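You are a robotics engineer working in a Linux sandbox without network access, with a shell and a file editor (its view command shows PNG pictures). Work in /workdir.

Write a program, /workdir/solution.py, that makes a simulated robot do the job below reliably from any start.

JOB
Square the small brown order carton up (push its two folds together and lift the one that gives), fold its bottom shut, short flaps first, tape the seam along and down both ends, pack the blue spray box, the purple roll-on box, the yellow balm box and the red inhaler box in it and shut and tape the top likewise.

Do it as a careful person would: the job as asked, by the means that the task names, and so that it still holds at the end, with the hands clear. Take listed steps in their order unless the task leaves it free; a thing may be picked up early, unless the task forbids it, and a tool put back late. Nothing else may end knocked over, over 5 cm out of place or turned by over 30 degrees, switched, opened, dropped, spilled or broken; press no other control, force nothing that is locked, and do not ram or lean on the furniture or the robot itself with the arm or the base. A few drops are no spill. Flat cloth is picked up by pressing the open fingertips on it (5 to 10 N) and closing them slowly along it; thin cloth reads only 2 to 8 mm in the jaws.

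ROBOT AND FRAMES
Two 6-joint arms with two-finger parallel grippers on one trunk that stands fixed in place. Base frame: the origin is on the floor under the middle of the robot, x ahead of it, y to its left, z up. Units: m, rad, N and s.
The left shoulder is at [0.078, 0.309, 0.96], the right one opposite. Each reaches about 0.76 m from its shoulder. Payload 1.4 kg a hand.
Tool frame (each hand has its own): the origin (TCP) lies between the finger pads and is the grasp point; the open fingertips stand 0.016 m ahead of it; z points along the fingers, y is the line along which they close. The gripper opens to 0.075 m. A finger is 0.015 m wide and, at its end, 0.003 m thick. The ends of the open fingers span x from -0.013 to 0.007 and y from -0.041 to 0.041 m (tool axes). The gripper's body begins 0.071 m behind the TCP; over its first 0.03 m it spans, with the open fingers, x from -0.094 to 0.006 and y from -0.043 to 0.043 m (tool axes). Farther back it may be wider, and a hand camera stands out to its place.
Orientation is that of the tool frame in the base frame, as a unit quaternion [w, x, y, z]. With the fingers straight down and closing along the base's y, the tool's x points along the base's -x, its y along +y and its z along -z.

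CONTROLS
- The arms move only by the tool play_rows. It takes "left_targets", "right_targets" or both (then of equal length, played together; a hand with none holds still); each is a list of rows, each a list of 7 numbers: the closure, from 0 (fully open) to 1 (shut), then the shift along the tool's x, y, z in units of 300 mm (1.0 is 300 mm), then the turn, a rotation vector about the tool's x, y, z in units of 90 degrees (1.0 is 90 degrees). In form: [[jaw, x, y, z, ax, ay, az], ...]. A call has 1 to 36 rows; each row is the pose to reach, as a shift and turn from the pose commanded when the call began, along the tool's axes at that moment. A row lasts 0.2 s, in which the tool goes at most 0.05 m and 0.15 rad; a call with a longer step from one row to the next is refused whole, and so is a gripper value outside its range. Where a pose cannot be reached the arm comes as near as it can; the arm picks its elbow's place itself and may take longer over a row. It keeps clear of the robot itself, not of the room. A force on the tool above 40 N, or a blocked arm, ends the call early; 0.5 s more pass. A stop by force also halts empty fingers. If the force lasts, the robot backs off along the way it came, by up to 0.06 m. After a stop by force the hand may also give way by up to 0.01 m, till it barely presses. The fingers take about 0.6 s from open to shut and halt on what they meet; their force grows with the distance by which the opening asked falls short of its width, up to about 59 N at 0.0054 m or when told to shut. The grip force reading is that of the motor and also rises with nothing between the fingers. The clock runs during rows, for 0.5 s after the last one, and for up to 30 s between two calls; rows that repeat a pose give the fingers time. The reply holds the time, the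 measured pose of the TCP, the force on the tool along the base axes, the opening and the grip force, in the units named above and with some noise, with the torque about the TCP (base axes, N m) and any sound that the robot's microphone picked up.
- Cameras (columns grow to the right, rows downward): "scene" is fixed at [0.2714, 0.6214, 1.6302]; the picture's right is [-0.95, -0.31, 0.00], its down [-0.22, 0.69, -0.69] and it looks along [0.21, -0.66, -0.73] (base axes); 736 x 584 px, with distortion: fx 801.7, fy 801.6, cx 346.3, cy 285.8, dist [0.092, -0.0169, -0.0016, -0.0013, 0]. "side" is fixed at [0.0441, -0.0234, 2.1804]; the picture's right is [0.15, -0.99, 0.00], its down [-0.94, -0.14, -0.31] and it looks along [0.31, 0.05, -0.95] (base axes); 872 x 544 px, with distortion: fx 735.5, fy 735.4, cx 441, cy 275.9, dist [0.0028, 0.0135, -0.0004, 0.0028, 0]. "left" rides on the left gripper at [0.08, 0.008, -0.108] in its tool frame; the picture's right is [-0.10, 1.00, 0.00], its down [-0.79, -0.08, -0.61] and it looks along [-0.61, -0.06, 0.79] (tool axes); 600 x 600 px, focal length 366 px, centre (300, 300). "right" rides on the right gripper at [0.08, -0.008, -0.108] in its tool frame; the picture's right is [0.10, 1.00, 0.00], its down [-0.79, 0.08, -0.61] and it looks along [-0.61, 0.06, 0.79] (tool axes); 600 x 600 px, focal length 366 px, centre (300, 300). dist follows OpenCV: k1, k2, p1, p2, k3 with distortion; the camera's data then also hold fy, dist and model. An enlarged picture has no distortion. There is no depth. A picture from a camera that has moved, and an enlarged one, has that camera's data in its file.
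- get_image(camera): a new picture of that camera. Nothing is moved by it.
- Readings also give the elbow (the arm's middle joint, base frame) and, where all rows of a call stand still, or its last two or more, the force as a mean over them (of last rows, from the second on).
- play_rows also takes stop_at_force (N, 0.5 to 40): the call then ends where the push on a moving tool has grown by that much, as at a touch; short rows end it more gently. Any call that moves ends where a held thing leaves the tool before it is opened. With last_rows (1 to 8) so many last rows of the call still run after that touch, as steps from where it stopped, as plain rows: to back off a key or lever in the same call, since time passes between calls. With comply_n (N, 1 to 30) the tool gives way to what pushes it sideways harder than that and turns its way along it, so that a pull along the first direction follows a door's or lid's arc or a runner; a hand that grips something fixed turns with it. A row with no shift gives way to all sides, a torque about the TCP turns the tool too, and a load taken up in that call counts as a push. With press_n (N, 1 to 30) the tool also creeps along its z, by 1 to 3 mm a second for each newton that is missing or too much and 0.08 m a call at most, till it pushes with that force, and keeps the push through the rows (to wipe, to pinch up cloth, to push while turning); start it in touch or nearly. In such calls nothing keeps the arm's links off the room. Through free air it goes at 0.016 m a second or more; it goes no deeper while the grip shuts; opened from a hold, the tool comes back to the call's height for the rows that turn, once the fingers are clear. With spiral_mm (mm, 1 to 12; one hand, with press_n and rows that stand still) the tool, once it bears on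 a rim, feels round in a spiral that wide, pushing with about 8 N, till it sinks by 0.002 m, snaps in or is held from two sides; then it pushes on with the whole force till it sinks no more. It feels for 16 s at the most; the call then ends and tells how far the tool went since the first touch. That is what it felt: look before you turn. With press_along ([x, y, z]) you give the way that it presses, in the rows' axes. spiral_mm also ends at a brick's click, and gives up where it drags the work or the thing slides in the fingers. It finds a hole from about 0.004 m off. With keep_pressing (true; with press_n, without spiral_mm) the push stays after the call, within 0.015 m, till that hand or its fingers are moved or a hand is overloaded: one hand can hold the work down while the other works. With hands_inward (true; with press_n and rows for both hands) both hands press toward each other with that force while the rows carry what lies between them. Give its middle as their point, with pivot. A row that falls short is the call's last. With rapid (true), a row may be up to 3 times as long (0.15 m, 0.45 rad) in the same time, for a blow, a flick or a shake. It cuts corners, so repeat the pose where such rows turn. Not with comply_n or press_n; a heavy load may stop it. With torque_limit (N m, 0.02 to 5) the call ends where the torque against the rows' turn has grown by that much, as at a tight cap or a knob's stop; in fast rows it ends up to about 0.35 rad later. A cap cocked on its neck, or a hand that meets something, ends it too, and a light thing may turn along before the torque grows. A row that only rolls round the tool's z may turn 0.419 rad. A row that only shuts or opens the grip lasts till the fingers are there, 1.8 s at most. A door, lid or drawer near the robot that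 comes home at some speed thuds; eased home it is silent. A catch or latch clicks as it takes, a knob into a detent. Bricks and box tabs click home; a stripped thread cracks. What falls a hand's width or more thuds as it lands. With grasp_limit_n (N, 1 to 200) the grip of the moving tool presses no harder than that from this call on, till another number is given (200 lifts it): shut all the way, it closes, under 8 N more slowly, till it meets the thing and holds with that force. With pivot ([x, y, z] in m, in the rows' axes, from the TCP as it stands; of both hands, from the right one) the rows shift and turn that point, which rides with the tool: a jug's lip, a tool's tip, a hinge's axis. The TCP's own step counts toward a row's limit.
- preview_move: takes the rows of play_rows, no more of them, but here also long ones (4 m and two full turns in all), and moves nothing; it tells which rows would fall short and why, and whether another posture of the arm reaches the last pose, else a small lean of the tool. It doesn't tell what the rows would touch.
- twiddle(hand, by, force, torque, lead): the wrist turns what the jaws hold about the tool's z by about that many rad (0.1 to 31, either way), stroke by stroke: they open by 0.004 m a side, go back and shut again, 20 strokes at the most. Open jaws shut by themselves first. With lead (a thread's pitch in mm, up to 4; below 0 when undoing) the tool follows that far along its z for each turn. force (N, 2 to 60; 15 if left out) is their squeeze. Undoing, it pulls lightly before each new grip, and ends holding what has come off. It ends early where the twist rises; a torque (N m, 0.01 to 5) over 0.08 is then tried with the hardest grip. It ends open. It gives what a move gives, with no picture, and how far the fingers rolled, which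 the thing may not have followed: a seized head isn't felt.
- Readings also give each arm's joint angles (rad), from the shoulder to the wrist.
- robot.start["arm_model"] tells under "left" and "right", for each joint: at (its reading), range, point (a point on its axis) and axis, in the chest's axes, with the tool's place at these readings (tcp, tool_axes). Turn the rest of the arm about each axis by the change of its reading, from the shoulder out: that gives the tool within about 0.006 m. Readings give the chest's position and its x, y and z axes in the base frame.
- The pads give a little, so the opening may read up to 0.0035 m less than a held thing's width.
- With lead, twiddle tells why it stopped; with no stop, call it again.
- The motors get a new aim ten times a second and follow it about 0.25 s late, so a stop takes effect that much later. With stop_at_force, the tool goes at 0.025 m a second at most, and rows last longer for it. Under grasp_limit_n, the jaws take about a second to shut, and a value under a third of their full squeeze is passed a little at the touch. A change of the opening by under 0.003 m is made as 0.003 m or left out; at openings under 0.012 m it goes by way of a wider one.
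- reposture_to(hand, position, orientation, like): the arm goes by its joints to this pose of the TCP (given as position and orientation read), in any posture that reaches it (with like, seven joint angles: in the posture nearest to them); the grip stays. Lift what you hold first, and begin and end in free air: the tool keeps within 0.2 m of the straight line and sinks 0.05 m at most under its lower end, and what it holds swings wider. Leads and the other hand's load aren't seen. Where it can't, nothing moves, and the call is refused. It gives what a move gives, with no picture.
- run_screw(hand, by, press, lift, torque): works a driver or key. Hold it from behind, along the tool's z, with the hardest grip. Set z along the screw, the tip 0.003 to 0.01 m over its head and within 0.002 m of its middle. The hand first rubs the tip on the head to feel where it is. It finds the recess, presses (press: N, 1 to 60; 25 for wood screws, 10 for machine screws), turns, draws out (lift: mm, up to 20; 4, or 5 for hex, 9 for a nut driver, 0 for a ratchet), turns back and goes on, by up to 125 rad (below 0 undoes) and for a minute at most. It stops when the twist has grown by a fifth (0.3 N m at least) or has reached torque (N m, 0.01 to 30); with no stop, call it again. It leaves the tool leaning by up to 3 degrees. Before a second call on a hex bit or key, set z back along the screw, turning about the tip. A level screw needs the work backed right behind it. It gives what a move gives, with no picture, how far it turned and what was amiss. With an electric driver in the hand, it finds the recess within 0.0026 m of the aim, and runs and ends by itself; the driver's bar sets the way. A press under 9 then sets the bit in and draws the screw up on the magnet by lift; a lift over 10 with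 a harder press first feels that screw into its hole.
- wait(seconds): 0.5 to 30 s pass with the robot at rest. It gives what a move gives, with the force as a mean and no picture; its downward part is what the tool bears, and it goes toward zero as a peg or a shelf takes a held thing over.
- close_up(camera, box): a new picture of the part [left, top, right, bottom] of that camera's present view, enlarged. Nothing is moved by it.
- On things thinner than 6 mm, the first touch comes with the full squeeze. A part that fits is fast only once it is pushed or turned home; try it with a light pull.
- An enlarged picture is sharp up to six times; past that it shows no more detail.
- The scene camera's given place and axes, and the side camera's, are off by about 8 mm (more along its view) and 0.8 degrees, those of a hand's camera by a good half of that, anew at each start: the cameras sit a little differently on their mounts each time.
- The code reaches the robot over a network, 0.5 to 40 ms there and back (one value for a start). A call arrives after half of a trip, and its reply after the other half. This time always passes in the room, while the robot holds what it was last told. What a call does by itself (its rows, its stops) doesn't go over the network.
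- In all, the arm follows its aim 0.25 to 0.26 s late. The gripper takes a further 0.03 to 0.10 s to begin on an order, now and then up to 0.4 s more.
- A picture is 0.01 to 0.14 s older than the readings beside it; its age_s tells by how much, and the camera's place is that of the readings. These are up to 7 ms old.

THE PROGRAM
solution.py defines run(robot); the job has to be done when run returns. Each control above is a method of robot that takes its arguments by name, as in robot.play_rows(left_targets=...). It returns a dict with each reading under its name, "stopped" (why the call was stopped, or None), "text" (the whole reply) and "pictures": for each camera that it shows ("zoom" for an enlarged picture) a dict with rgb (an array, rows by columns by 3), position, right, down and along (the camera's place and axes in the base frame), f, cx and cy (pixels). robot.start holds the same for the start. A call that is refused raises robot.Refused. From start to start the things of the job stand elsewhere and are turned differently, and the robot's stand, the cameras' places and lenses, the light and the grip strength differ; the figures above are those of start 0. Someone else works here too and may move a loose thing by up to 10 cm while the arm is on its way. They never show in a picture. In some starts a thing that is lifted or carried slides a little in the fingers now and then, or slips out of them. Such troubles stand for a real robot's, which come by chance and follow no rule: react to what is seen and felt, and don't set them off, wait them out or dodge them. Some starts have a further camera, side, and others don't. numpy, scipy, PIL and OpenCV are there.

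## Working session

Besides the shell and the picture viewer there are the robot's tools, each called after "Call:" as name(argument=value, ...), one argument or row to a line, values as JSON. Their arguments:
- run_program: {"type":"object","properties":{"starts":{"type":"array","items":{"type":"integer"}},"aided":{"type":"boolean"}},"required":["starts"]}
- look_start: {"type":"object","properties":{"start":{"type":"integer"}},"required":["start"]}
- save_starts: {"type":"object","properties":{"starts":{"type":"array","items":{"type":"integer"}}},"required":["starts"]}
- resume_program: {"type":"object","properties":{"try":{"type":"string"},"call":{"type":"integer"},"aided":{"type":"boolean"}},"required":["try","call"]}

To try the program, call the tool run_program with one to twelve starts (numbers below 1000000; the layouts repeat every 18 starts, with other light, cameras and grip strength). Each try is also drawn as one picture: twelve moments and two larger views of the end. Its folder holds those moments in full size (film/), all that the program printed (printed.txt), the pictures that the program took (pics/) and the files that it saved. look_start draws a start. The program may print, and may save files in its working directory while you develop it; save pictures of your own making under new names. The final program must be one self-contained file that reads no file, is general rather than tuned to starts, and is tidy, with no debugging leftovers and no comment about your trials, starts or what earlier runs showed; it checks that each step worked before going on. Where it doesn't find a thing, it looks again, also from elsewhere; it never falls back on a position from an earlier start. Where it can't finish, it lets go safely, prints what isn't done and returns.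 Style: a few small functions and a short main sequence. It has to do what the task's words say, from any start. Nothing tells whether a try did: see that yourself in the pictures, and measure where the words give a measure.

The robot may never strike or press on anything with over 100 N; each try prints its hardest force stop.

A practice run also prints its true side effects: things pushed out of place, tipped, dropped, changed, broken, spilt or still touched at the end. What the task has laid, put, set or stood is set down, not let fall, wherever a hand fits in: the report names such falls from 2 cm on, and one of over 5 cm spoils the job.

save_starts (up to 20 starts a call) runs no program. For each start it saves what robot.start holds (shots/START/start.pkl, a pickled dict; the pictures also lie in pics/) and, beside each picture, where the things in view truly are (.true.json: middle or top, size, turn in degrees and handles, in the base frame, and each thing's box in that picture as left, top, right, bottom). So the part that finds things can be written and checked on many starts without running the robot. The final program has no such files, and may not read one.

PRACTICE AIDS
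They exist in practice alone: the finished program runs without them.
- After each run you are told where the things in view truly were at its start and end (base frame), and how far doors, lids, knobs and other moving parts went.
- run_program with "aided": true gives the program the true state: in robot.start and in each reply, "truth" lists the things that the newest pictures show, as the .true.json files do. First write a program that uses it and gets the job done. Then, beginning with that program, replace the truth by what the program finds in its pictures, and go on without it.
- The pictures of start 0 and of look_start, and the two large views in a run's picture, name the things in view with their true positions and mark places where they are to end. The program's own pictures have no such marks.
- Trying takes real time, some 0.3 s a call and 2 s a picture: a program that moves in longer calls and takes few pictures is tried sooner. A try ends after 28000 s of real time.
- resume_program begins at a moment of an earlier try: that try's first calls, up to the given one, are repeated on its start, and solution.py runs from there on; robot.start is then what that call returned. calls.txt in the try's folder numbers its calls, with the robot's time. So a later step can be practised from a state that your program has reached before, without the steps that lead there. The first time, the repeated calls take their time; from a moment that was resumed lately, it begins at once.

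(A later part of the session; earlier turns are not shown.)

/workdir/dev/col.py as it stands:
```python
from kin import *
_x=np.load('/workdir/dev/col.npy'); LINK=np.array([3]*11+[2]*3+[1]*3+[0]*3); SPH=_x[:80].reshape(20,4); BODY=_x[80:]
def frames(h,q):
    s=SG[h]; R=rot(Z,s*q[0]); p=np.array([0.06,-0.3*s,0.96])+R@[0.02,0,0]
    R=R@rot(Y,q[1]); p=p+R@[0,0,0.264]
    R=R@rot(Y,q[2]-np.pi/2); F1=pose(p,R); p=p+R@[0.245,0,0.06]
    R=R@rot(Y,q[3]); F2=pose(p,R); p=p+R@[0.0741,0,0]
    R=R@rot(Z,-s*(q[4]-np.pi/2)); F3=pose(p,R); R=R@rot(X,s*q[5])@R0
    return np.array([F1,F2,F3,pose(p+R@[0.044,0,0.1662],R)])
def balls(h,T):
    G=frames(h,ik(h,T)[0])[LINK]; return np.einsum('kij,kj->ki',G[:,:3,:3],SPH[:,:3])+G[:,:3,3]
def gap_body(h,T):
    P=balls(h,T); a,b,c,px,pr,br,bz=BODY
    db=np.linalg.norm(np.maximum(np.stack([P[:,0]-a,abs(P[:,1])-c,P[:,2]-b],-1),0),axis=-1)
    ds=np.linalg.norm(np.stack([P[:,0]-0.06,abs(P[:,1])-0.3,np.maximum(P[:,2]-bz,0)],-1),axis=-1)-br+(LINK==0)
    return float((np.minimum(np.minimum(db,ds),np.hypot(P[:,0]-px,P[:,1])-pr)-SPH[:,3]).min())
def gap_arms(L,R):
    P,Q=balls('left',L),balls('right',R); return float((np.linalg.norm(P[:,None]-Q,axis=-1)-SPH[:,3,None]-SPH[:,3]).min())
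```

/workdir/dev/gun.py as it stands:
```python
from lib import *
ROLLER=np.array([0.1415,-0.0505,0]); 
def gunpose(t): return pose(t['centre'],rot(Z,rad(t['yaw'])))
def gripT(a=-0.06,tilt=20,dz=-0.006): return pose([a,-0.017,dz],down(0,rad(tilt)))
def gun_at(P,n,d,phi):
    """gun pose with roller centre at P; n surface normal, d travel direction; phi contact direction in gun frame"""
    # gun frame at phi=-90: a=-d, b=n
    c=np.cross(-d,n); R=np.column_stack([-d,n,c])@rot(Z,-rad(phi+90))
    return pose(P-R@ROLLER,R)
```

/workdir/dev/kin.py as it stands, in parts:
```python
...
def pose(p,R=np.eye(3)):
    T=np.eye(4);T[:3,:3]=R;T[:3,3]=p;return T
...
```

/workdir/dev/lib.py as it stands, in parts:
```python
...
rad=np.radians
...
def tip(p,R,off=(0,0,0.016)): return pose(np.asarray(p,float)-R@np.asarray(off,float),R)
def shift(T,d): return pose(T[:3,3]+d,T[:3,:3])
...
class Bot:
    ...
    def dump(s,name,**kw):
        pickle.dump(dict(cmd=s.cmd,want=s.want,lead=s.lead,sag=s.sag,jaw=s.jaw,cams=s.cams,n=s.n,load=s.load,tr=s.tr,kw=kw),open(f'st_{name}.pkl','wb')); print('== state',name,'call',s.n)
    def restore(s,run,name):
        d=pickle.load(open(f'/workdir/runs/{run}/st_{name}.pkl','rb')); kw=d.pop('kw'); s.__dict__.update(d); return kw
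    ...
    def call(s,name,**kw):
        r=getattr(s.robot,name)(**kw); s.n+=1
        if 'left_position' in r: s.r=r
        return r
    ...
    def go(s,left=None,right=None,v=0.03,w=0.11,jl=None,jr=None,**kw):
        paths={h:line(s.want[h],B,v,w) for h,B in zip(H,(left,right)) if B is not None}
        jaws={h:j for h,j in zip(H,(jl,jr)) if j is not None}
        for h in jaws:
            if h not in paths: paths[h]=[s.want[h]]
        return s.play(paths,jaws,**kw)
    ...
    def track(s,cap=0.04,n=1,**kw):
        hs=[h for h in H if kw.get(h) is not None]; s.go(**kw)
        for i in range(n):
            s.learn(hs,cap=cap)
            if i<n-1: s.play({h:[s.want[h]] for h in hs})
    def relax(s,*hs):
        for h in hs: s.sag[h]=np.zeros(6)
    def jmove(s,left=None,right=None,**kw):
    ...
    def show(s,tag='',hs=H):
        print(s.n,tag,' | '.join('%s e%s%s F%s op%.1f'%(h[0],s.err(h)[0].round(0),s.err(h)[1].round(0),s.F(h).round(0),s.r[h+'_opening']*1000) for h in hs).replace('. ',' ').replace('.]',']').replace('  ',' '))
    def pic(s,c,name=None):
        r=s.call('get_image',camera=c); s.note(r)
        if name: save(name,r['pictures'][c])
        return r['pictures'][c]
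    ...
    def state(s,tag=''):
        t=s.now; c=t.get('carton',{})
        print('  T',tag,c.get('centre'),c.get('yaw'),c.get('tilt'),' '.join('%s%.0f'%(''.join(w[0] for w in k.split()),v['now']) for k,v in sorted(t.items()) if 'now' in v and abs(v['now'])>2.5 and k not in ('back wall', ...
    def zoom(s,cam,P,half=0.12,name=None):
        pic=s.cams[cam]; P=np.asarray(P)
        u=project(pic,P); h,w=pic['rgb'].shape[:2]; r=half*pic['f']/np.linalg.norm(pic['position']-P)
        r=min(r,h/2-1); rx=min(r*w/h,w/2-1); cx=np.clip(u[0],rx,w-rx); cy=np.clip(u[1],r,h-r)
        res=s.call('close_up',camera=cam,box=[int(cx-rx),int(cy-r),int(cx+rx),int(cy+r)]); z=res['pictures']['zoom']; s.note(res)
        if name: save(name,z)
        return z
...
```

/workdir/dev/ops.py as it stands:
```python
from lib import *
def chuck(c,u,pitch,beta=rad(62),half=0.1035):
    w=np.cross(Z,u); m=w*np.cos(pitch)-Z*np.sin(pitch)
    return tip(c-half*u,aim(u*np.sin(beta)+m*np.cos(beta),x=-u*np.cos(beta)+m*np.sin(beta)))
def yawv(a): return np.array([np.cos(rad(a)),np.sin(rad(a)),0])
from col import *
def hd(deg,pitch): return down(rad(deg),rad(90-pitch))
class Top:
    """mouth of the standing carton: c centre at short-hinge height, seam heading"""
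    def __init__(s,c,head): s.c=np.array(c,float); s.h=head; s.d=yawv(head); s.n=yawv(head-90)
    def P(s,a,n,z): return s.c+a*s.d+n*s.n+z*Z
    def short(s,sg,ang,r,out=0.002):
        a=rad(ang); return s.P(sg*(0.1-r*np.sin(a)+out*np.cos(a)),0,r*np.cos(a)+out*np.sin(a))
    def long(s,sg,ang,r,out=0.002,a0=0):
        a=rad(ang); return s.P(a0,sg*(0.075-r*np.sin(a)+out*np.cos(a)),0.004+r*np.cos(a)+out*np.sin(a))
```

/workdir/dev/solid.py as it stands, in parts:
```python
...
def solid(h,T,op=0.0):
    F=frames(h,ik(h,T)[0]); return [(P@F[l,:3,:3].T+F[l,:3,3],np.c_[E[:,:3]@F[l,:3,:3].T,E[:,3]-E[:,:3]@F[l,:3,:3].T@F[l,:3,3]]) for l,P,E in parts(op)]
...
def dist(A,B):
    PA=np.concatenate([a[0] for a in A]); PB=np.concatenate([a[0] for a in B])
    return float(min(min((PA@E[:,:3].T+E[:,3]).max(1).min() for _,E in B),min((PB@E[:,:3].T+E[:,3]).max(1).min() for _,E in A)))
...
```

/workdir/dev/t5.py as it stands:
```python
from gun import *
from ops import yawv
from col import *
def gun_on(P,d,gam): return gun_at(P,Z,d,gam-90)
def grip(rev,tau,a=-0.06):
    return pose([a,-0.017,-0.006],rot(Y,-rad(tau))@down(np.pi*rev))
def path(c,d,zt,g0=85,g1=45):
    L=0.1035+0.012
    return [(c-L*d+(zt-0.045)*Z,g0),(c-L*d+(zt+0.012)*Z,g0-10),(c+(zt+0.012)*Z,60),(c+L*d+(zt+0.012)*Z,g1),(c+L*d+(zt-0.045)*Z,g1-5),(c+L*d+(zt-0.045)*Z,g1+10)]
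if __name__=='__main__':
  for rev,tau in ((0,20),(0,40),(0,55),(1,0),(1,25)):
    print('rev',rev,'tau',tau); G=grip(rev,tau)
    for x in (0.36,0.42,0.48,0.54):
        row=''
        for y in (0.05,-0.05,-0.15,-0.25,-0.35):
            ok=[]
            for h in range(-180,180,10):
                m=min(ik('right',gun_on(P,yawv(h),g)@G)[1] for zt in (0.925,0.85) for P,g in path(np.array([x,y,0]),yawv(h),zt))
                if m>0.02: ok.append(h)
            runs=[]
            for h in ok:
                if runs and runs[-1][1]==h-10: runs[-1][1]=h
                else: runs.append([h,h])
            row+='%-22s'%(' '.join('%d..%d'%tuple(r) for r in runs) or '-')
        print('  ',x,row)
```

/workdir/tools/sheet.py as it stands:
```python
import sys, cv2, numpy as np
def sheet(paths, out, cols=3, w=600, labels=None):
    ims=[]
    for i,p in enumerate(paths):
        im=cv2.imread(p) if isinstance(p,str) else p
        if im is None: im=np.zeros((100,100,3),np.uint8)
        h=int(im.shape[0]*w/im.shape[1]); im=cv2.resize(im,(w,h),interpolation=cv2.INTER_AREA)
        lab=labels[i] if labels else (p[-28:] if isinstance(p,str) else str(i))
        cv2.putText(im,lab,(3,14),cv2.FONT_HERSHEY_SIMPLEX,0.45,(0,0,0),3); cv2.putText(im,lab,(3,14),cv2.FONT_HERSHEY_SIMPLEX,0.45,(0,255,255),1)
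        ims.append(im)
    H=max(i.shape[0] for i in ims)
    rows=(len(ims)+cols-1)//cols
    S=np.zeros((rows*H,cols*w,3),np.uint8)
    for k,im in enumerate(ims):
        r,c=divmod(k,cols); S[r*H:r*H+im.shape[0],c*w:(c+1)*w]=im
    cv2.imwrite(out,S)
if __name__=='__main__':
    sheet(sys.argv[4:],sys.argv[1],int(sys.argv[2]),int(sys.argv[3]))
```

Call:
resume_program(
  try="044_start3",
  call=215,
  aided=true,
)

```text
start 3: the program ran to its end; ended at 683 s after 44 calls; force stops 0; side effects: order carton right bottom is still touched; picture: runs/046_start3/film.png
truly, at the start (base frame, m): small brown order carton middle [0.395, -0.147, 0.742], turned -108.0 degrees; blue spray box middle [0.285, 0.301, 0.757], turned 43.0 degrees; small brown order carton inside top [0.35, -0.133, 0.818], turned -108.0 degrees; purple roll-on box middle [0.448, 0.285, 0.757], turned -118.0 degrees; yellow balm box middle [0.401, 0.141, 0.757], turned 2.0 degrees; red inhaler box middle [0.385, 0.06, 0.781], turned 4.0 degrees; small brown order carton left bottom flap middle [0.319, -0.097, 0.748], turned to 0.0 degrees (shut 90.0, open 0.0); small brown order carton front bottom flap middle [0.308, -0.12, 0.742], turned to 0.0 degrees (shut 90.0, open 0.0); small brown order carton left wall middle [0.403, -0.124, 0.748], turned to 2.0 degrees (shut 90.0, open 0.0); small brown order carton back bottom flap middle [0.262, -0.262, 0.751], turned to 0.0 degrees (shut 90.0, open 0.0); small brown order carton right bottom flap middle [0.258, -0.287, 0.744], turned to -0.0 degrees (shut 90.0, open 0.0); small brown order carton back wall middle [0.349, -0.29, 0.751], turned to 178.0 degrees (shut 90.0, open 0.0); small brown order carton left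 top flap middle [0.486, -0.15, 0.748], turned to 0.0 degrees (shut 90.0, open 0.0); small brown order carton front top flap middle [0.482, -0.175, 0.742], turned to 0.0 degrees (shut 90.0, open 0.0); small brown order carton right wall middle [0.342, -0.314, 0.744], turned to 2.0 degrees (shut 90.0, open 0.0); carton leaflet middle [0.638, 0.12, 0.873], turned -90.0 degrees
truly, at the end (base frame, m): small brown order carton middle [0.456, -0.081, 0.869], turned 67.0 degrees; blue spray box middle [0.285, 0.301, 0.757], turned 43.0 degrees; small brown order carton inside top [0.386, -0.051, 0.916], turned 67.0 degrees; purple roll-on box middle [0.448, 0.285, 0.757], turned -118.0 degrees; yellow balm box middle [0.401, 0.142, 0.757], turned 2.0 degrees; red inhaler box middle [0.442, 0.303, 0.816], turned 50.0 degrees; small brown order carton right bottom flap middle [0.411, 0.005, 0.907], turned to 107.4 degrees (shut 90.0, open 0.0); small brown order carton front bottom flap middle [0.44, -0.074, 0.956], turned to 27.5 degrees (shut 90.0, open 0.0); small brown order carton right wall middle [0.424, 0.04, 0.869], turned to 92.5 degrees (shut 90.0, open 0.0); small brown order carton back wall middle [0.312, -0.028, 0.869], turned to 87.5 degrees (shut 90.0, open 0.0); small brown order carton back bottom flap middle [0.311, -0.027, 0.96], turned to -1.4 degrees (shut 90.0, open 0.0); small brown order carton left bottom flap middle [0.358, -0.113, 0.925], turned to 79.2 degrees (shut 90.0, open 0.0); small brown order carton left wall middle [0.345, -0.148, 0.869], turned to 92.5 degrees (shut 90.0, open 0.0); small brown order carton front top flap middle [0.457, -0.081, 0.778], turned to -0.2 degrees (shut 90.0, open 0.0); small brown order carton back top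 flap middle [0.313, -0.028, 0.778], turned to 1.9 degrees (shut 90.0, open 0.0); small brown order carton left top flap middle [0.345, -0.147, 0.782], turned to 1.3 degrees (shut 90.0, open 0.0)
truly, parts that move: small brown order carton left bottom flap turns from 90 (shut) to 0 (open) degrees: 0 at the start, 0 to 101.2 on the way, 79.2 at the end; small brown order carton front bottom flap turns from 90 (shut) to 0 (open) degrees: 0 at the start, -0.2 to 52.2 on the way, 27.5 at the end; small brown order carton left wall turns from 90 (shut) to 0 (open) degrees: 2 at the start, 2 to 92.5 on the way, 92.5 at the end; small brown order carton back bottom flap turns from 90 (shut) to 0 (open) degrees: 0 at the start, -2.3 to 0 on the way, -1.4 at the end; small brown order carton right bottom flap turns from 90 (shut) to 0 (open) degrees: -0 at the start, -0 to 107.4 on the way, 107.4 at the end; small brown order carton back wall turns from 90 (shut) to 0 (open) degrees: 178 at the start, 87.5 to 178 on the way, 87.5 at the end; small brown order carton left top flap turns from 90 (shut) to 0 (open) degrees: 0 at the start, 0 to 1.4 on the way, 1.3 at the end; small brown order carton front top flap turns from 90 (shut) to 0 (open) degrees: 0 at the start, -0.2 to 9.6 on the way, -0.2 at the end
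98 rw87
221 shut l e[ 1 -1 1][-0 0 0] F[0 2 4] op2.6 | r e[3 2 3][ 0 -1 -0] F[-2 -5 -1] op74.7
  T  [0.478, -0.076, 0.869] 89.0 90 lbf95 lw87 rbf98 rw87
223 10 l e[1 0 5][-0 1 0] F[8 0 2] op2.6 | r e[3 2 3][ 0 -1 -0] F[-2 -5 0] op74.7
  T  [0.478, -0.075, 0.869] 90.0 90 fbf10 lbf95 lw88 rbf97 rw88
225 25 l e[1 1 4][-0 1 1] F[6 0 4] op2.6 | r e[3 3 3][ 0 -1 -0] F[-1 -3 2] op74.7
  T  [0.478, -0.073, 0.869] 90.0 90 fbf24 lbf94 lw88 rbf97 rw88
227 40 l e[1 1 2][-0 1 1] F[ 5 -0 2] op2.6 | r e[3 3 4][ 0 -1 -0] F[-1 -4 0] op75.1
  T  [0.478, -0.073, 0.869] 90.0 90 fbf39 lbf94 lw88 rbf97 rw88
229 52 l e[0 2 0][-0 1 1] F[0 2 5] op2.6 | r e[3 3 4][ 0 -1 -0] F[-2 -4 -0] op75.1
  T  [0.478, -0.073, 0.869] 90.0 90 fbf51 lbf94 lw88 rbf97 rw88
231 up l e[0 1 0][-0 1 1] F[1 1 5] op2.6 | r e[ 5 5 -1][ 2 -1 0] F[-5 -6 -5] op75.1
  T  [0.478, -0.073, 0.869] 90.0 90 fbf52 lbf89 lw88 rbf85 rw88
236 press l e[ 0 1 -0][0 0 0] F[1 1 6] op2.6 | r e[ 7 -1 7][ 1 -2 -0] F[8 0 3] op0.0
  T  [0.478, -0.073, 0.869] 90.0 90 fbf52 lbf89 lw88 rbf85 rw88
239 out l e[4 1 2][ 0 -1 1] F[ 5 -3 -3] op22.6 | r e[ 9 1 10][ 1 -3 -0] F[7 1 2] op0.0
  T  [0.465, -0.067, 0.869] 90.0 90 fbf32 lbf88 lw88 rbf81 rw88
241 flat l e[2 1 1][ 0 -0 0] F[ 5 -3 -4] op22.6 | r e[24 2 32][ 2 -7 -1] F[ 2 -4 14] op0.0
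  T  [0.458, -0.07, 0.869] 87.0 90 fbf40 ftf4 lbf88 lw87 rbf83 rw87
== state x call 242
245 near l e[ 1 -1 -1][0 0 0] F[1 0 3] op49.6 | r e[24 3 30][ 2 -8 -1] F[ 0 -2 11] op0.0
  T  [0.455, -0.069, 0.869] 90.0 90 fbf43 ftf5 lbf89 lw87 rbf84 rw87
247 15 l e[ 3 -1 -5][ 0 -1 0] F[-7 2 -3] op49.6 | r e[24 3 30][ 2 -8 -1] F[ 0 -3 11] op0.0
  T  [0.455, -0.069, 0.869] 90.0 90 fbf43 ftf5 lbf89 lw87 rbf84 rw87
249 35 l e[-2 -1 0][-0 0 -0] F[-8 4 -0] op49.6 | r e[27 4 31][ 2 -8 -1] F[ 2 -2 9] op0.0
  T  [0.458, -0.07, 0.869] 89.0 90 fbf43 ftf6 lbf89 lw87 rbf84 rw87
251 60 l e[-5 -3 9][-1 -0 -1] F[-9 4 1] op49.2 | r e[32 5 32][ 2 -9 -1] F[ 3 -1 9] op0.0
  T  [0.467, -0.071, 0.868] 85.0 89 fbf44 ftf6 lbf89 lw87 rbf84 rw87
253 80 l e[-3 -7 19][-3 -2 -2] F[-3 1 9] op49.2 | r e[36 5 33][ 2 -10 -1] F[ 3 -0 7] op0.0
  T  [0.474, -0.073, 0.868] 82.0 88 fbf44 ftf7 lbf89 lw87 rbf84 rw87
256 hold l e[ 3 -7 10][-2 -2 -1] F[-2 0 10] op48.8 | r e[38 5 32][ 2 -11 -2] F[3 1 8] op0.0
  T  [0.48, -0.076, 0.868] 77.0 90 fbf44 ftf10 lbf88 lw88 rbf95 rw88
258 free l e[ 3 -5 -1][-1 -1 -1] F[ 0 -0 5] op49.6 | r e[ 4 -4 -2][-1 -1 -1] F[ 0 0 -3] op0.0
  T  [0.456, -0.081, 0.869] 67.0 90 fbf28 lbf79 lw92 rbf107 rw92
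== state y call 259
```

```bash
cd /workdir
cat > solution.py <<'EOF'
import sys; sys.path.insert(0,'/workdir/dev')
from ops import *
from solid import *
c=np.array([0.401,-0.072,0.918]); t=Top(c,89)
def HO(a,z,n=-0.038): return tip(Top([0.401,-0.074,0.918],90).P(a+0.012,n,z),hd(0,76))
def PI(beta,a=0.087,dz=0):
    H=t.P(0,0.075,0.004); T=pose(t.P(a,0.0768,0.004+0.055),hd(-91,15)); R=rot(t.d,-rad(beta))
    return pose(H+R@(T[:3,3]-H)+dz*Z,R@T[:3,:3])
def RP(z): return HO(-0.055,z,0.024)
def NF(beta,r,dz=0):
    return tip(t.long(-1,beta,r,0.004,a0=0.065)+dz*Z,hd(-88,30),(0,-0.025,0.016))
def run(robot):
    b=Bot(robot); b.restore('044_start3','x')
    def see(tag,name=None):
        b.show(tag); b.zoom('scene',c,0.16,name); b.state()
    b.go(right=HO(0,-0.003),v=0.003)
    b.go(left=PI(0,0.13),jl=0.4); b.track(left=PI(0),n=2,v=0.01); b.go(jl=1)
    b.go(left=[PI(be,dz=-0.004) for be in (10,25,40,55,68)],v=0.006,w=0.06); see('rolled','a')
    b.go(right=[HO(0,0.03,-0.045),HO(0,0.055,-0.04)],v=0.01); b.go(right=RP(0.055),jr=1); b.track(right=RP(0.045),n=2); see('up','b')
    b.go(right=RP(0.016),v=0.005); see('press')
    b.go(jl=0.8); b.relax('left'); b.go(left=PI(68,0.15),v=0.01); see('out','c')
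    b.go(right=RP(-0.016),v=0.006); see('flat','d'); b.dump('x')
    b.jmove(left=shift(NF(0,0.066),0.07*Z-0.01*X+0.03*Y),jaws={'left':1/3}); b.track(left=shift(NF(0,0.066),-0.015*X),n=2); see('near','e')
    for be,r in ((15,0.064),(35,0.06),(60,0.055),(80,0.052)):
        b.go(left=NF(be,r),v=0.006); see(be)
    b.track(left=NF(90,0.05,0.005),v=0.006); b.go(left=NF(90,0.05,-0.022),v=0.006); see('hold','f')
    b.relax('right'); b.go(right=RP(0.06),v=0.01); see('free','g')
    b.dump('y')
if __name__=='__main__':
    for nm,L,R,ol,orr in [(be,PI(be),HO(0,0),0.004,0.075) for be in (0,25,52,68)]+[('up',PI(68),HO(0,0.055,-0.04),0.004,0.075),('p',PI(68),RP(0.055),0,0),('p',PI(68),RP(0.016),0,0)]+[(be,NF(be,0.055),RP(0),0.05,0) for be in (0,45,90)]:
        print(nm,round(ik('left',L)[1],2),round(ik('right',R)[1],2),round(gap_body('left',L),3),round(dist(solid('left',L,ol),solid('right',R,orr)),3))
EOF
python3 solution.py
```

```text
0 0.36 0.5 0.287 0.028
25 0.47 0.5 0.247 0.013
52 0.58 0.5 0.195 0.016
68 0.42 0.5 0.155 0.018
up 0.42 0.29 0.155 0.035
p 0.42 0.27 0.155 0.087
p 0.42 0.43 0.155 0.074
0 0.72 0.49 0.18 0.065
45 0.68 0.49 0.203 0.057
90 0.67 0.49 0.202 0.063
```

Call:
resume_program(
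  try="044_start3",
  call=215,
  aided=true,
)

```text
start 3: the program ran to its end; ended at 679 s after 36 calls; force stops 0; side effects: order carton back bottom is still touched; order carton right bottom is still touched; picture: runs/047_start3/film.png
truly, at the start (base frame, m): small brown order carton middle [0.395, -0.147, 0.742], turned -108.0 degrees; blue spray box middle [0.285, 0.301, 0.757], turned 43.0 degrees; small brown order carton inside top [0.35, -0.133, 0.818], turned -108.0 degrees; purple roll-on box middle [0.448, 0.285, 0.757], turned -118.0 degrees; yellow balm box middle [0.401, 0.141, 0.757], turned 2.0 degrees; red inhaler box middle [0.385, 0.06, 0.781], turned 4.0 degrees; small brown order carton left bottom flap middle [0.319, -0.097, 0.748], turned to 0.0 degrees (shut 90.0, open 0.0); small brown order carton front bottom flap middle [0.308, -0.12, 0.742], turned to 0.0 degrees (shut 90.0, open 0.0); small brown order carton left wall middle [0.403, -0.124, 0.748], turned to 2.0 degrees (shut 90.0, open 0.0); small brown order carton back bottom flap middle [0.262, -0.262, 0.751], turned to 0.0 degrees (shut 90.0, open 0.0); small brown order carton right bottom flap middle [0.258, -0.287, 0.744], turned to -0.0 degrees (shut 90.0, open 0.0); small brown order carton back wall middle [0.349, -0.29, 0.751], turned to 178.0 degrees (shut 90.0, open 0.0); small brown order carton left top flap middle [0.486, -0.15, 0.748], turned to 0.0 degrees (shut 90.0, open 0.0); small brown order carton front top flap middle [0.482, -0.175, 0.742], turned to 0.0 degrees (shut 90.0, open 0.0); small brown order carton right wall middle [0.342, -0.314, 0.744], turned to 2.0 degrees (shut 90.0, open 0.0); carton leaflet middle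 [0.638, 0.12, 0.873], turned -90.0 degrees
truly, at the end (base frame, m): small brown order carton middle [0.522, -0.097, 0.869], turned 73.0 degrees; blue spray box middle [0.285, 0.301, 0.757], turned 43.0 degrees; small brown order carton inside top [0.449, -0.075, 0.916], turned 73.0 degrees; purple roll-on box middle [0.448, 0.285, 0.757], turned -118.0 degrees; yellow balm box middle [0.401, 0.142, 0.757], turned 2.0 degrees; red inhaler box middle [0.442, 0.303, 0.816], turned 50.0 degrees; small brown order carton right bottom flap middle [0.468, -0.017, 0.918], turned to 90.3 degrees (shut 90.0, open 0.0); small brown order carton back bottom flap middle [0.373, -0.059, 0.96], turned to -0.4 degrees (shut 90.0, open 0.0); small brown order carton left bottom flap middle [0.428, -0.139, 0.921], turned to 85.3 degrees (shut 90.0, open 0.0); small brown order carton back wall middle [0.374, -0.059, 0.869], turned to 87.8 degrees (shut 90.0, open 0.0); small brown order carton front bottom flap middle [0.494, -0.089, 0.946], turned to 51.2 degrees (shut 90.0, open 0.0); small brown order carton right wall middle [0.477, 0.02, 0.869], turned to 92.2 degrees (shut 90.0, open 0.0); small brown order carton left wall middle [0.419, -0.176, 0.869], turned to 92.2 degrees (shut 90.0, open 0.0); small brown order carton right top flap middle [0.477, 0.02, 0.782], turned to -0.1 degrees (shut 90.0, open 0.0); small brown order carton back top flap middle [0.372, -0.059, 0.778], turned to -1.8 degrees (shut 90.0, open 0.0); small brown order carton front top flap middle [0.521, -0.097, 0.778], turned to 2.7 degrees (shut 90.0, open 0.0)
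truly, parts that move: small brown order carton left bottom flap turns from 90 (shut) to 0 (open) degrees: 0 at the start, 0 to 101.2 on the way, 85.3 at the end; small brown order carton front bottom flap turns from 90 (shut) to 0 (open) degrees: 0 at the start, -0.2 to 90.3 on the way, 51.2 at the end; small brown order carton left wall turns from 90 (shut) to 0 (open) degrees: 2 at the start, 2 to 92.2 on the way, 92.2 at the end; small brown order carton back bottom flap turns from 90 (shut) to 0 (open) degrees: 0 at the start, -1.2 to 5.1 on the way, -0.4 at the end; small brown order carton right bottom flap turns from 90 (shut) to 0 (open) degrees: -0 at the start, -0 to 103.6 on the way, 90.3 at the end; small brown order carton back wall turns from 90 (shut) to 0 (open) degrees: 178 at the start, 87.8 to 178 on the way, 87.8 at the end; small brown order carton left top flap turns from 90 (shut) to 0 (open) degrees: 0 at the start, 0 to 1.4 on the way, 1.3 at the end; small brown order carton front top flap turns from 90 (shut) to 0 (open) degrees: 0 at the start, 0 to 13.3 on the way, 2.7 at the end
221 rolled l e[-3 1 -0][-0 1 -0] F[2 0 4] op2.6 | r e[4 4 5][ 1 -2 -0] F[4 3 4] op75.1
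  T  [0.474, -0.074, 0.869] 89.0 90 fbf68 lbf94 lw88 rbf96 rw88
226 up l e[-2 1 -1][-0 0 0] F[1 0 5] op2.6 | r e[ 1 6 -3][2 0 0] F[2 2 0] op0.0
  T  [0.476, -0.073, 0.87] 90.0 90 fbf68 lbf89 lw88 rbf87 rw88
228 press l e[-3 1 -2][0 0 0] F[2 1 4] op2.6 | r e[-1 2 17][ 1 -1 0] F[5 3 8] op0.0
  T  [0.476, -0.073, 0.869] 90.0 90 fbf69 lbf89 lw88 rbf88 rw88
231 out l e[ 2 -0 1][ 0 -0 1] F[ 4 -3 -5] op14.4 | r e[-0 3 16][ 1 -1 0] F[4 2 7] op0.0
  T  [0.477, -0.072, 0.869] 90.0 90 fbf70 lbf89 lw88 rbf88 rw88
233 flat l e[ 1 -1 1][ 0 -0 0] F[ 4 -3 -4] op14.4 | r e[-1 3 24][ 1 -1 0] F[ 2 2 15] op0.0
  T  [0.48, -0.072, 0.869] 90.0 90 fbf90 ftf4 lbf90 lw87 rbf90 rw87
== state x call 234
237 near l e[ 4 -3 1][-0 -0 0] F[2 1 3] op49.6 | r e[-0 3 24][ 1 -1 0] F[ 2 2 14] op0.0
  T  [0.481, -0.072, 0.869] 90.0 90 fbf90 ftf4 lbf90 lw87 rbf90 rw87
239 15 l e[-5 -3 2][-1 -0 -0] F[-8 1 -2] op49.6 | r e[ 3 3 24][ 1 -2 0] F[ 2 2 14] op0.0
  T  [0.484, -0.072, 0.869] 90.0 90 fbf90 ftf6 lbf90 lw88 rbf90 rw88
241 35 l e[-10 -6  7][-2 1 -1] F[-8 2 0] op49.6 | r e[10 3 24][ 1 -4 -0] F[ 1 1 11] op0.0
  T  [0.492, -0.072, 0.868] 90.0 89 bbf5 fbf90 ftf12 lbf90 lw88 rbf90 rw88
243 60 l e[-17 -6 10][-2 3 -2] F[-9 2 1] op49.6 | r e[15 5 24][ 2 -5 -0] F[-1 -0 8] op0.0
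  T  [0.499, -0.074, 0.867] 87.0 89 bbf4 fbf90 ftf13 lbf90 lw88 rbf90 rw88
245 80 l e[-18 -7 11][-2 3 -3] F[-2 -0 5] op50.0 | r e[16 6 24][ 2 -5 -0] F[-1 0 8] op0.0
  T  [0.503, -0.075, 0.867] 85.0 89 bbf3 fbf90 ftf13 lbf90 lw88 rbf90 rw88
248 hold l e[-4 -7 20][-3 -1 -2] F[-3 4 11] op50.3 | r e[22 8 24][ 2 -7 -0] F[ 1 -1 7] op0.0
  T  [0.513, -0.08, 0.867] 80.0 89 fbf90 lbf90 lw91 rbf90 rw91
250 free l e[10 -7 15][-2 -4 -1] F[-2 0 6] op49.6 | r e[ 3 -0 3][ 1 -1 -0] F[-7 -3 -5] op0.0
  T  [0.522, -0.097, 0.869] 73.0 90 fbf51 ftf3 lbf85 lw92 rbf90 rw92
== state y call 251
```

```bash
cd /workdir
cat > solution.py <<'EOF'
import sys; sys.path.insert(0,'/workdir/dev')
from ops import *
from solid import *
c=np.array([0.403,-0.072,0.918]); t=Top(c,90)
def HO(a,z,n=-0.038): return tip(Top([0.401,-0.074,0.918],90).P(a+0.012,n,z),hd(0,76))
def PI(beta,a=0.087,dz=0,s=-1):
    H=t.P(0,s*0.075,0.004); T=pose(t.P(a,s*0.0768,0.004+0.055),hd(-90,15)); R=rot(t.d,-s*rad(beta))
    return pose(H+R@(T[:3,3]-H)+dz*Z,R@T[:3,:3])
def RP(z): return HO(-0.055,z,0.024)
def NF(beta,r,dz=0):
    return tip(t.long(-1,beta,r,0.004,a0=0.05)+dz*Z,hd(-88,35),(0,-0.02,0.016))
def run(robot):
    b=Bot(robot); b.restore('047_start3','x')
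    def see(tag,name=None):
        b.show(tag); b.zoom('scene',c,0.16,name); b.state()
    b.jmove(left=PI(0,0.15),jaws={'left':0.4}); b.track(left=PI(0),n=2,v=0.01); b.go(jl=1); see('shut')
    b.go(left=[PI(be,dz=-0.003) for be in (10,25,40,55,68)],v=0.006,w=0.06); see('rolled','a'); b.call('wait',seconds=5)
    b.go(left=[PI(be) for be in (55,42)],v=0.01); b.go(jl=0.7); b.relax('left'); b.go(left=PI(42,0.15),v=0.01); see('out','b')
    b.go(left=shift(NF(35,0.06),0.06*Z-0.015*X+0.05*Y),jl=0.47); b.track(left=shift(NF(35,0.06),-0.012*X+0.008*Z),n=2); see('near','c')
    for be,r in ((50,0.058),(70,0.055)):
        b.go(left=NF(be,r),v=0.006); see(be)
    b.track(left=NF(90,0.055,0.005),v=0.006); b.go(left=NF(90,0.055,-0.026),v=0.006); see('hold','d')
    b.relax('right'); b.go(right=RP(0.06),v=0.01); see('free','e')
    b.dump('y')
if __name__=='__main__':
    for nm,L,R,ol,orr in [(be,PI(be),RP(0),0.004,0) for be in (0,25,52,68)]+[('o',PI(0,0.15),RP(0),0.04,0),('o',PI(42,0.15),RP(0),0.04,0)]+[(be,NF(be,0.055),RP(0),0.05,0) for be in (35,90)]:
        print(nm,round(ik('left',L)[1],2),round(ik('right',R)[1],2),round(gap_body('left',L),3),round(dist(solid('left',L,ol),solid('right',R,orr)),3))
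EOF
python3 solution.py
```

```text
0 0.5 0.49 0.163 0.07
25 0.33 0.49 0.165 0.07
52 0.18 0.49 0.162 0.07
68 0.09 0.49 0.161 0.07
o 0.34 0.49 0.163 0.132
o 0.16 0.49 0.163 0.133
35 0.79 0.49 0.196 0.047
90 0.77 0.49 0.198 0.047
```

Call:
resume_program(
  try="047_start3",
  call=234,
  aided=true,
)

```text
start 3: the program ran to its end; ended at 698 s after 25 calls; force stops 0; side effects: order carton back bottom is still touched; order carton front bottom is still touched; picture: runs/048_start3/film.png
truly, at the start (base frame, m): small brown order carton middle [0.395, -0.147, 0.742], turned -108.0 degrees; blue spray box middle [0.285, 0.301, 0.757], turned 43.0 degrees; small brown order carton inside top [0.35, -0.133, 0.818], turned -108.0 degrees; purple roll-on box middle [0.448, 0.285, 0.757], turned -118.0 degrees; yellow balm box middle [0.401, 0.141, 0.757], turned 2.0 degrees; red inhaler box middle [0.385, 0.06, 0.781], turned 4.0 degrees; small brown order carton left bottom flap middle [0.319, -0.097, 0.748], turned to 0.0 degrees (shut 90.0, open 0.0); small brown order carton front bottom flap middle [0.308, -0.12, 0.742], turned to 0.0 degrees (shut 90.0, open 0.0); small brown order carton left wall middle [0.403, -0.124, 0.748], turned to 2.0 degrees (shut 90.0, open 0.0); small brown order carton back bottom flap middle [0.262, -0.262, 0.751], turned to 0.0 degrees (shut 90.0, open 0.0); small brown order carton right bottom flap middle [0.258, -0.287, 0.744], turned to -0.0 degrees (shut 90.0, open 0.0); small brown order carton back wall middle [0.349, -0.29, 0.751], turned to 178.0 degrees (shut 90.0, open 0.0); small brown order carton left top flap middle [0.486, -0.15, 0.748], turned to 0.0 degrees (shut 90.0, open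 0.0); small brown order carton front top flap middle [0.482, -0.175, 0.742], turned to 0.0 degrees (shut 90.0, open 0.0); small brown order carton right wall middle [0.342, -0.314, 0.744], turned to 2.0 degrees (shut 90.0, open 0.0); carton leaflet middle [0.638, 0.12, 0.873], turned -90.0 degrees
truly, at the end (base frame, m): small brown order carton middle [0.483, -0.072, 0.869], turned 91.0 degrees; blue spray box middle [0.285, 0.301, 0.757], turned 43.0 degrees; small brown order carton inside top [0.406, -0.073, 0.916], turned 91.0 degrees; purple roll-on box middle [0.448, 0.285, 0.757], turned -118.0 degrees; yellow balm box middle [0.401, 0.142, 0.757], turned 2.0 degrees; red inhaler box middle [0.442, 0.303, 0.816], turned 50.0 degrees; small brown order carton right bottom flap middle [0.404, -0.007, 0.918], turned to 89.7 degrees (shut 90.0, open 0.0); small brown order carton front bottom flap middle [0.445, -0.072, 0.927], turned to 82.9 degrees (shut 90.0, open 0.0); small brown order carton back bottom flap middle [0.367, -0.069, 0.922], turned to 89.9 degrees (shut 90.0, open 0.0); small brown order carton left bottom flap middle [0.408, -0.134, 0.918], turned to 89.7 degrees (shut 90.0, open 0.0); small brown order carton right wall middle [0.404, 0.031, 0.869], turned to 88.2 degrees (shut 90.0, open 0.0); small brown order carton back wall middle [0.329, -0.07, 0.869], turned to 91.8 degrees (shut 90.0, open 0.0); small brown order carton left wall middle [0.407, -0.173, 0.869], turned to 88.2 degrees (shut 90.0, open 0.0); small brown order carton front top flap middle [0.48, -0.072, 0.778], turned to 4.4 degrees (shut 90.0, open 0.0); small brown order carton back top flap middle [0.331, -0.07, 0.778], turned to 2.4 degrees (shut 90.0, open 0.0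); small brown order carton left top flap middle [0.407, -0.172, 0.781], turned to 1.3 degrees (shut 90.0, open 0.0)
truly, parts that move: small brown order carton left bottom flap turns from 90 (shut) to 0 (open) degrees: 0 at the start, 0 to 101.2 on the way, 89.7 at the end; small brown order carton front bottom flap turns from 90 (shut) to 0 (open) degrees: 0 at the start, -0.2 to 90.3 on the way, 82.9 at the end; small brown order carton left wall turns from 90 (shut) to 0 (open) degrees: 2 at the start, 2 to 88.2 on the way, 88.2 at the end; small brown order carton back bottom flap turns from 90 (shut) to 0 (open) degrees: 0 at the start, -1.7 to 90.3 on the way, 89.9 at the end; small brown order carton right bottom flap turns from 90 (shut) to 0 (open) degrees: -0 at the start, -0 to 103.6 on the way, 89.7 at the end; small brown order carton back wall turns from 90 (shut) to 0 (open) degrees: 178 at the start, 91.8 to 178 on the way, 91.8 at the end; small brown order carton left top flap turns from 90 (shut) to 0 (open) degrees: 0 at the start, 0 to 1.4 on the way, 1.3 at the end; small brown order carton front top flap turns from 90 (shut) to 0 (open) degrees: 0 at the start, 0 to 8.8 on the way, 4.4 at the end
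238 shut l e[ 2 -1 -0][ 0 -0 0] F[-2 3 -1] op2.6 | r e[-0 3 24][ 2 -1 0] F[ 2 2 14] op0.0
  T  [0.481, -0.072, 0.869] 90.0 90 fbf90 ftf4 lbf90 lw87 rbf90 rw87
240 rolled l e[ 8 -2 9][-1 -6 1] F[-4 2 2] op2.6 | r e[ 6 3 24][ 1 -3 -0] F[-1 0 13] op0.0
  T  [0.487, -0.072, 0.868] 91.0 90 bbf60 fbf90 ftf8 lbf90 lw88 rbf90 rw88
245 out l e[ 5 -1 -2][ 1 -1 0] F[-7 -2 0] op22.6 | r e[ 6 3 24][ 1 -3 0] F[ 0 0 12] op0.0
  T  [0.487, -0.072, 0.868] 91.0 90 bbf34 fbf90 ftf7 lbf90 lw88 rbf90 rw88
249 near l e[ 3 -1 1][-0 -0 0] F[1 1 3] op39.6 | r e[ 6 3 24][ 1 -3 0] F[ 0 0 12] op0.0
  T  [0.487, -0.072, 0.868] 91.0 90 bbf34 fbf90 ftf7 lbf90 lw88 rbf90 rw88
251 50 l e[-4 -0 1][-0 1 -0] F[-7 3 -1] op39.6 | r e[ 6 3 24][ 1 -3 0] F[-1 0 12] op0.0
  T  [0.487, -0.072, 0.868] 91.0 90 bbf39 fbf90 ftf7 lbf90 lw88 rbf90 rw88
253 70 l e[-6 -3 11][-1 1 -1] F[-3 1 6] op39.6 | r e[ 7 3 24][ 1 -3 -0] F[ 0 0 11] op0.0
  T  [0.488, -0.072, 0.868] 91.0 90 bbf51 fbf90 ftf8 lbf90 lw88 rbf90 rw88
256 hold l e[ 12 -13 25][-5 -5 -2] F[-1 -0 10] op39.6 | r e[ 8 3 24][ 1 -3 -0] F[-1 -0 12] op0.0
  T  [0.489, -0.072, 0.868] 91.0 90 bbf90 fbf90 ftf9 lbf90 lw88 rbf90 rw88
258 free l e[ 16 -14 26][-5 -7 -2] F[ 0 -1 9] op39.6 | r e[2 0 3][ 1 -1 0] F[-8 -3 -4] op0.0
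  T  [0.483, -0.072, 0.869] 91.0 90 bbf90 fbf83 ftf4 lbf90 lw88 rbf90 rw88
== state y call 259
```

```bash
cd /workdir; R=runs/048_start3; python3 tools/sheet.py v/a.png 3 600 $R/my_a.png $R/my_c.png $R/my_e.png
```

```text
(no output)
```

View /workdir/v/a.png

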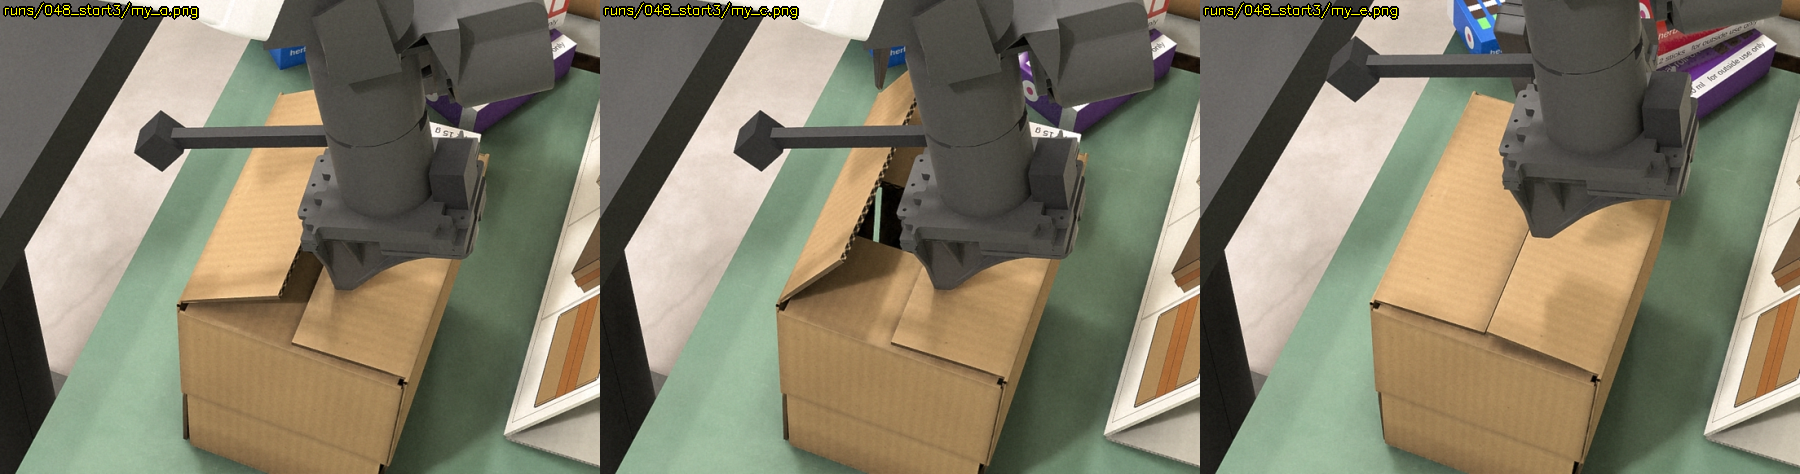

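```bash
cd /workdir
cat runs/020_start3/solution.py | head -30; cat > solution.py <<'EOF'
import sys; sys.path.insert(0,'/workdir/dev')
from t5 import *
from ops import *
from solid import *
G0=pose([0.449,-0.521,0.769],rot(Z,rad(10))); G1=pose([0.449,-0.521,0.769],rot(Z,rad(45)))
gn=grip(0,10); gr=grip(1,10)
def run(robot):
    b=Bot(robot); b.restore('048_start3','y')
    def gs(tag):
        b.show(tag,['right']); b.pic('scene'); t=b.tr.get('red tape gun'); print('  gun',t and (t['centre'],t['yaw'],t['tilt'],t['foot_top_z']))
    b.go(right=shift(b.want['right'],-0.1*Y+0.02*Z)); b.jmove(right=shift(G0@gn,0.1*Z),jaws={'right':0}); b.track(right=shift(G0@gn,0.04*Z),n=2); b.go(right=G0@gn,v=0.01); b.go(jr=1); gs('grip')
    b.go(right=[shift(G0@gn,0.006*Z),shift(G1@gn,0.006*Z),G1@gn],v=0.01,w=0.06); gs('turn'); b.go(jr=0); b.go(right=shift(G1@gn,0.12*Z))
    b.jmove(right=shift(G1@gr,0.12*Z)); b.track(right=shift(G1@gr,0.05*Z),n=2); b.pic('right','r'); b.go(right=G1@gr,v=0.01); b.go(jr=1); gs('grip')
    b.load['right']=(4.0,np.array([0.085,0,0]))
    b.go(right=shift(G1@gr,0.12*Z),v=0.01); gs('lift'); b.pic('side','s'); b.dump('y')
if __name__=='__main__':
    for T in (G0@gn,G1@gn,G1@gr,shift(G1@gr,0.12*Z),shift(G1@gn,0.12*Z)): print(ik('right',T))
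    c=np.array([0.406,-0.072,0]); d=yawv(91)
    for tau in (0,10,25):
        print(tau,[(round(ik('right',gun_on(P,d,g)@grip(1,tau))[1],2),round(gap_body('right',gun_on(P,d,g)@grip(1,tau)),3)) for P,g in path(c,d,0.9255)])
EOF
python3 solution.py
```

```text
import sys; sys.path.insert(0,'/workdir/dev')
from gun import *
def gs(b):
    print('  gun',b.now.get('red tape gun'))
def run(robot):
    b=Bot(robot)
    G=pose([0.449,-0.521,0.769],rot(Z,rad(10))); g=gripT()
    b.jmove(right=shift(G@g,0.1*Z)); b.go(right=shift(G@g,0.04*Z)); b.go(right=G@g,v=0.01); b.show('at',['right']); b.pic('right','g0'); gs(b)
    b.go(jr=1); b.show('grip',['right'])
    b.go(right=shift(G@g,0.08*Z),v=0.01); b.show('lift',['right']); b.pic('right','g1'); gs(b); b.pic('side','g2'); gs(b)
    print(wrench(b,'right'),b.r['right_ft_torque'])
    b.go(right=shift(G@g,0.05*Z),v=0.01); b.show('lower',['right']);print(wrench(b,'right'),b.r['right_ft_torque'])
    b.dump('held')
(array([-0.6159,  0.7817,  1.6154,  0.6211,  1.4471, -0.7827]), np.float64(0.9147964734881799))
(array([-0.6234,  0.9046,  1.3787,  0.8299,  1.3986, -1.4064]), np.float64(0.6531323181269557))
(array([-0.8153,  0.923 ,  1.4119,  0.812 ,  1.3963,  1.5405]), np.float64(0.5190291056653245))
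(array([-0.8153,  0.7497,  1.2209,  1.1763,  1.3963,  1.5405]), np.float64(0.35960700920445343))
(array([-0.6234,  0.7557,  1.1495,  1.2079,  1.3986, -1.4064]), np.float64(0.32797637476973107))
0 [(np.float64(0.49), 0.141), (np.float64(0.74), 0.198), (np.float64(0.51), 0.163), (np.float64(0.34), 0.129), (np.float64(0.33), 0.132), (np.float64(0.36), 0.13)]
10 [(np.float64(0.67), 0.181), (np.float64(0.87), 0.206), (np.float64(0.44), 0.161), (np.float64(0.04), 0.141), (np.float64(0.16), 0.141), (np.float64(0.3), 0.136)]
25 [(np.float64(0.97), 0.179), (np.float64(0.89), 0.214), (np.float64(0.44), 0.164), (np.float64(-0.99), 0.147), (np.float64(-0.92), 0.125), (np.float64(-0.37), 0.158)]
```

```bash
cd /workdir; sed -i 's/gr=grip(1,10)/gr=grip(1,0)/' solution.py; python3 solution.py | head -5
```

```text
(array([-0.6159,  0.7817,  1.6154,  0.6211,  1.4471, -0.7827]), np.float64(0.9147964734881799))
(array([-0.6234,  0.9046,  1.3787,  0.8299,  1.3986, -1.4064]), np.float64(0.6531323181269557))
(array([-0.7524,  0.9013,  1.4079,  0.8324,  1.5708,  1.6038]), np.float64(0.45570814039056295))
(array([-0.7524,  0.7415,  1.1943,  1.2058,  1.5708,  1.6038]), np.float64(0.33004163905209416))
(array([-0.6234,  0.7557,  1.1495,  1.2079,  1.3986, -1.4064]), np.float64(0.32797637476973107))
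```

Call:
resume_program(
  try="048_start3",
  call=259,
  aided=true,
)

```text
start 3: the program ran to its end; ended at 726 s after 21 calls; force stops 0; side effects: order carton back bottom is still touched; order carton front bottom is still touched; order gun is still touched; picture: runs/049_start3/film.png
truly, at the start (base frame, m): small brown order carton middle [0.395, -0.147, 0.742], turned -108.0 degrees; blue spray box middle [0.285, 0.301, 0.757], turned 43.0 degrees; small brown order carton inside top [0.35, -0.133, 0.818], turned -108.0 degrees; purple roll-on box middle [0.448, 0.285, 0.757], turned -118.0 degrees; yellow balm box middle [0.401, 0.141, 0.757], turned 2.0 degrees; red inhaler box middle [0.385, 0.06, 0.781], turned 4.0 degrees; small brown order carton left bottom flap middle [0.319, -0.097, 0.748], turned to 0.0 degrees (shut 90.0, open 0.0); small brown order carton front bottom flap middle [0.308, -0.12, 0.742], turned to 0.0 degrees (shut 90.0, open 0.0); small brown order carton left wall middle [0.403, -0.124, 0.748], turned to 2.0 degrees (shut 90.0, open 0.0); small brown order carton back bottom flap middle [0.262, -0.262, 0.751], turned to 0.0 degrees (shut 90.0, open 0.0); small brown order carton right bottom flap middle [0.258, -0.287, 0.744], turned to -0.0 degrees (shut 90.0, open 0.0); small brown order carton back wall middle [0.349, -0.29, 0.751], turned to 178.0 degrees (shut 90.0, open 0.0); small brown order carton left top flap middle [0.486, -0.15, 0.748], turned to 0.0 degrees (shut 90.0, open 0.0); small brown order carton front top flap middle [0.482, -0.175, 0.742], turned to 0.0 degrees (shut 90.0, open 0.0); small brown order carton right wall middle [0.342, -0.314, 0.744], turned to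 2.0 degrees (shut 90.0, open 0.0); carton leaflet middle [0.638, 0.12, 0.873], turned -90.0 degrees
truly, at the end (base frame, m): small brown order carton middle [0.483, -0.072, 0.869], turned 91.0 degrees; blue spray box middle [0.285, 0.301, 0.757], turned 43.0 degrees; small brown order carton inside top [0.406, -0.073, 0.916], turned 91.0 degrees; purple roll-on box middle [0.448, 0.285, 0.757], turned -118.0 degrees; yellow balm box middle [0.401, 0.142, 0.757], turned 2.0 degrees; red inhaler box middle [0.442, 0.303, 0.816], turned 50.0 degrees; small brown order carton right bottom flap middle [0.404, -0.007, 0.918], turned to 89.7 degrees (shut 90.0, open 0.0); small brown order carton front bottom flap middle [0.445, -0.072, 0.928], turned to 81.7 degrees (shut 90.0, open 0.0); small brown order carton back bottom flap middle [0.367, -0.069, 0.922], turned to 90.0 degrees (shut 90.0, open 0.0); red tape gun middle [0.446, -0.515, 0.878], turned 49.0 degrees; small brown order carton right wall middle [0.404, 0.031, 0.869], turned to 88.2 degrees (shut 90.0, open 0.0); small brown order carton left bottom flap middle [0.408, -0.134, 0.918], turned to 89.7 degrees (shut 90.0, open 0.0); small brown order carton back wall middle [0.329, -0.07, 0.869], turned to 91.8 degrees (shut 90.0, open 0.0); small brown order carton left wall middle [0.407, -0.173, 0.869], turned to 88.2 degrees (shut 90.0, open 0.0); small brown order carton right top flap middle [0.405, 0.031, 0.781], turned to -0.1 degrees (shut 90.0, open 0.0); small brown order carton front top flap middle [0.48, -0.072, 0.778], turned to 4.1 degrees (shut 90.0, open 0.0)
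truly, parts that move: small brown order carton left bottom flap turns from 90 (shut) to 0 (open) degrees: 0 at the start, 0 to 90 on the way, 89.7 at the end; small brown order carton front bottom flap turns from 90 (shut) to 0 (open) degrees: 0 at the start, 0 to 90.3 on the way, 81.7 at the end; small brown order carton left wall turns from 90 (shut) to 0 (open) degrees: 2 at the start, 2 to 88.2 on the way, 88.2 at the end; small brown order carton back bottom flap turns from 90 (shut) to 0 (open) degrees: 0 at the start, -1.7 to 90.3 on the way, 90 at the end; small brown order carton right bottom flap turns from 90 (shut) to 0 (open) degrees: -0 at the start, -0 to 90 on the way, 89.7 at the end; small brown order carton back wall turns from 90 (shut) to 0 (open) degrees: 178 at the start, 91.8 to 178 on the way, 91.8 at the end; small brown order carton left top flap turns from 90 (shut) to 0 (open) degrees: 0 at the start, 0 to 1.3 on the way, 1.3 at the end; small brown order carton front top flap turns from 90 (shut) to 0 (open) degrees: 0 at the start, 0 to 8.8 on the way, 4.1 at the end
265 grip r e[ 8 -5 9][-1 -2 0] F[ 1 -2 4] op21.8
  gun ([0.448, -0.516, 0.769], 14.0, 0, [0.74, 0.798])
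267 turn r e[ 9 -2 10][-2 -2 -0] F[-5 4 2] op21.8
  gun ([0.452, -0.52, 0.769], 49.0, 1, [0.739, 0.8])
276 grip r e[ 5 -5 3][-1 -1 -1] F[-1 -0 2] op21.8
  gun ([0.446, -0.515, 0.769], 48.0, 0, [0.74, 0.799])
278 lift r e[ 6 -4 -5][-0 -1 -1] F[ 2 -0 -7] op21.8
  gun ([0.446, -0.516, 0.878], 49.0, 1, [0.847, 0.909])
== state y call 280
```

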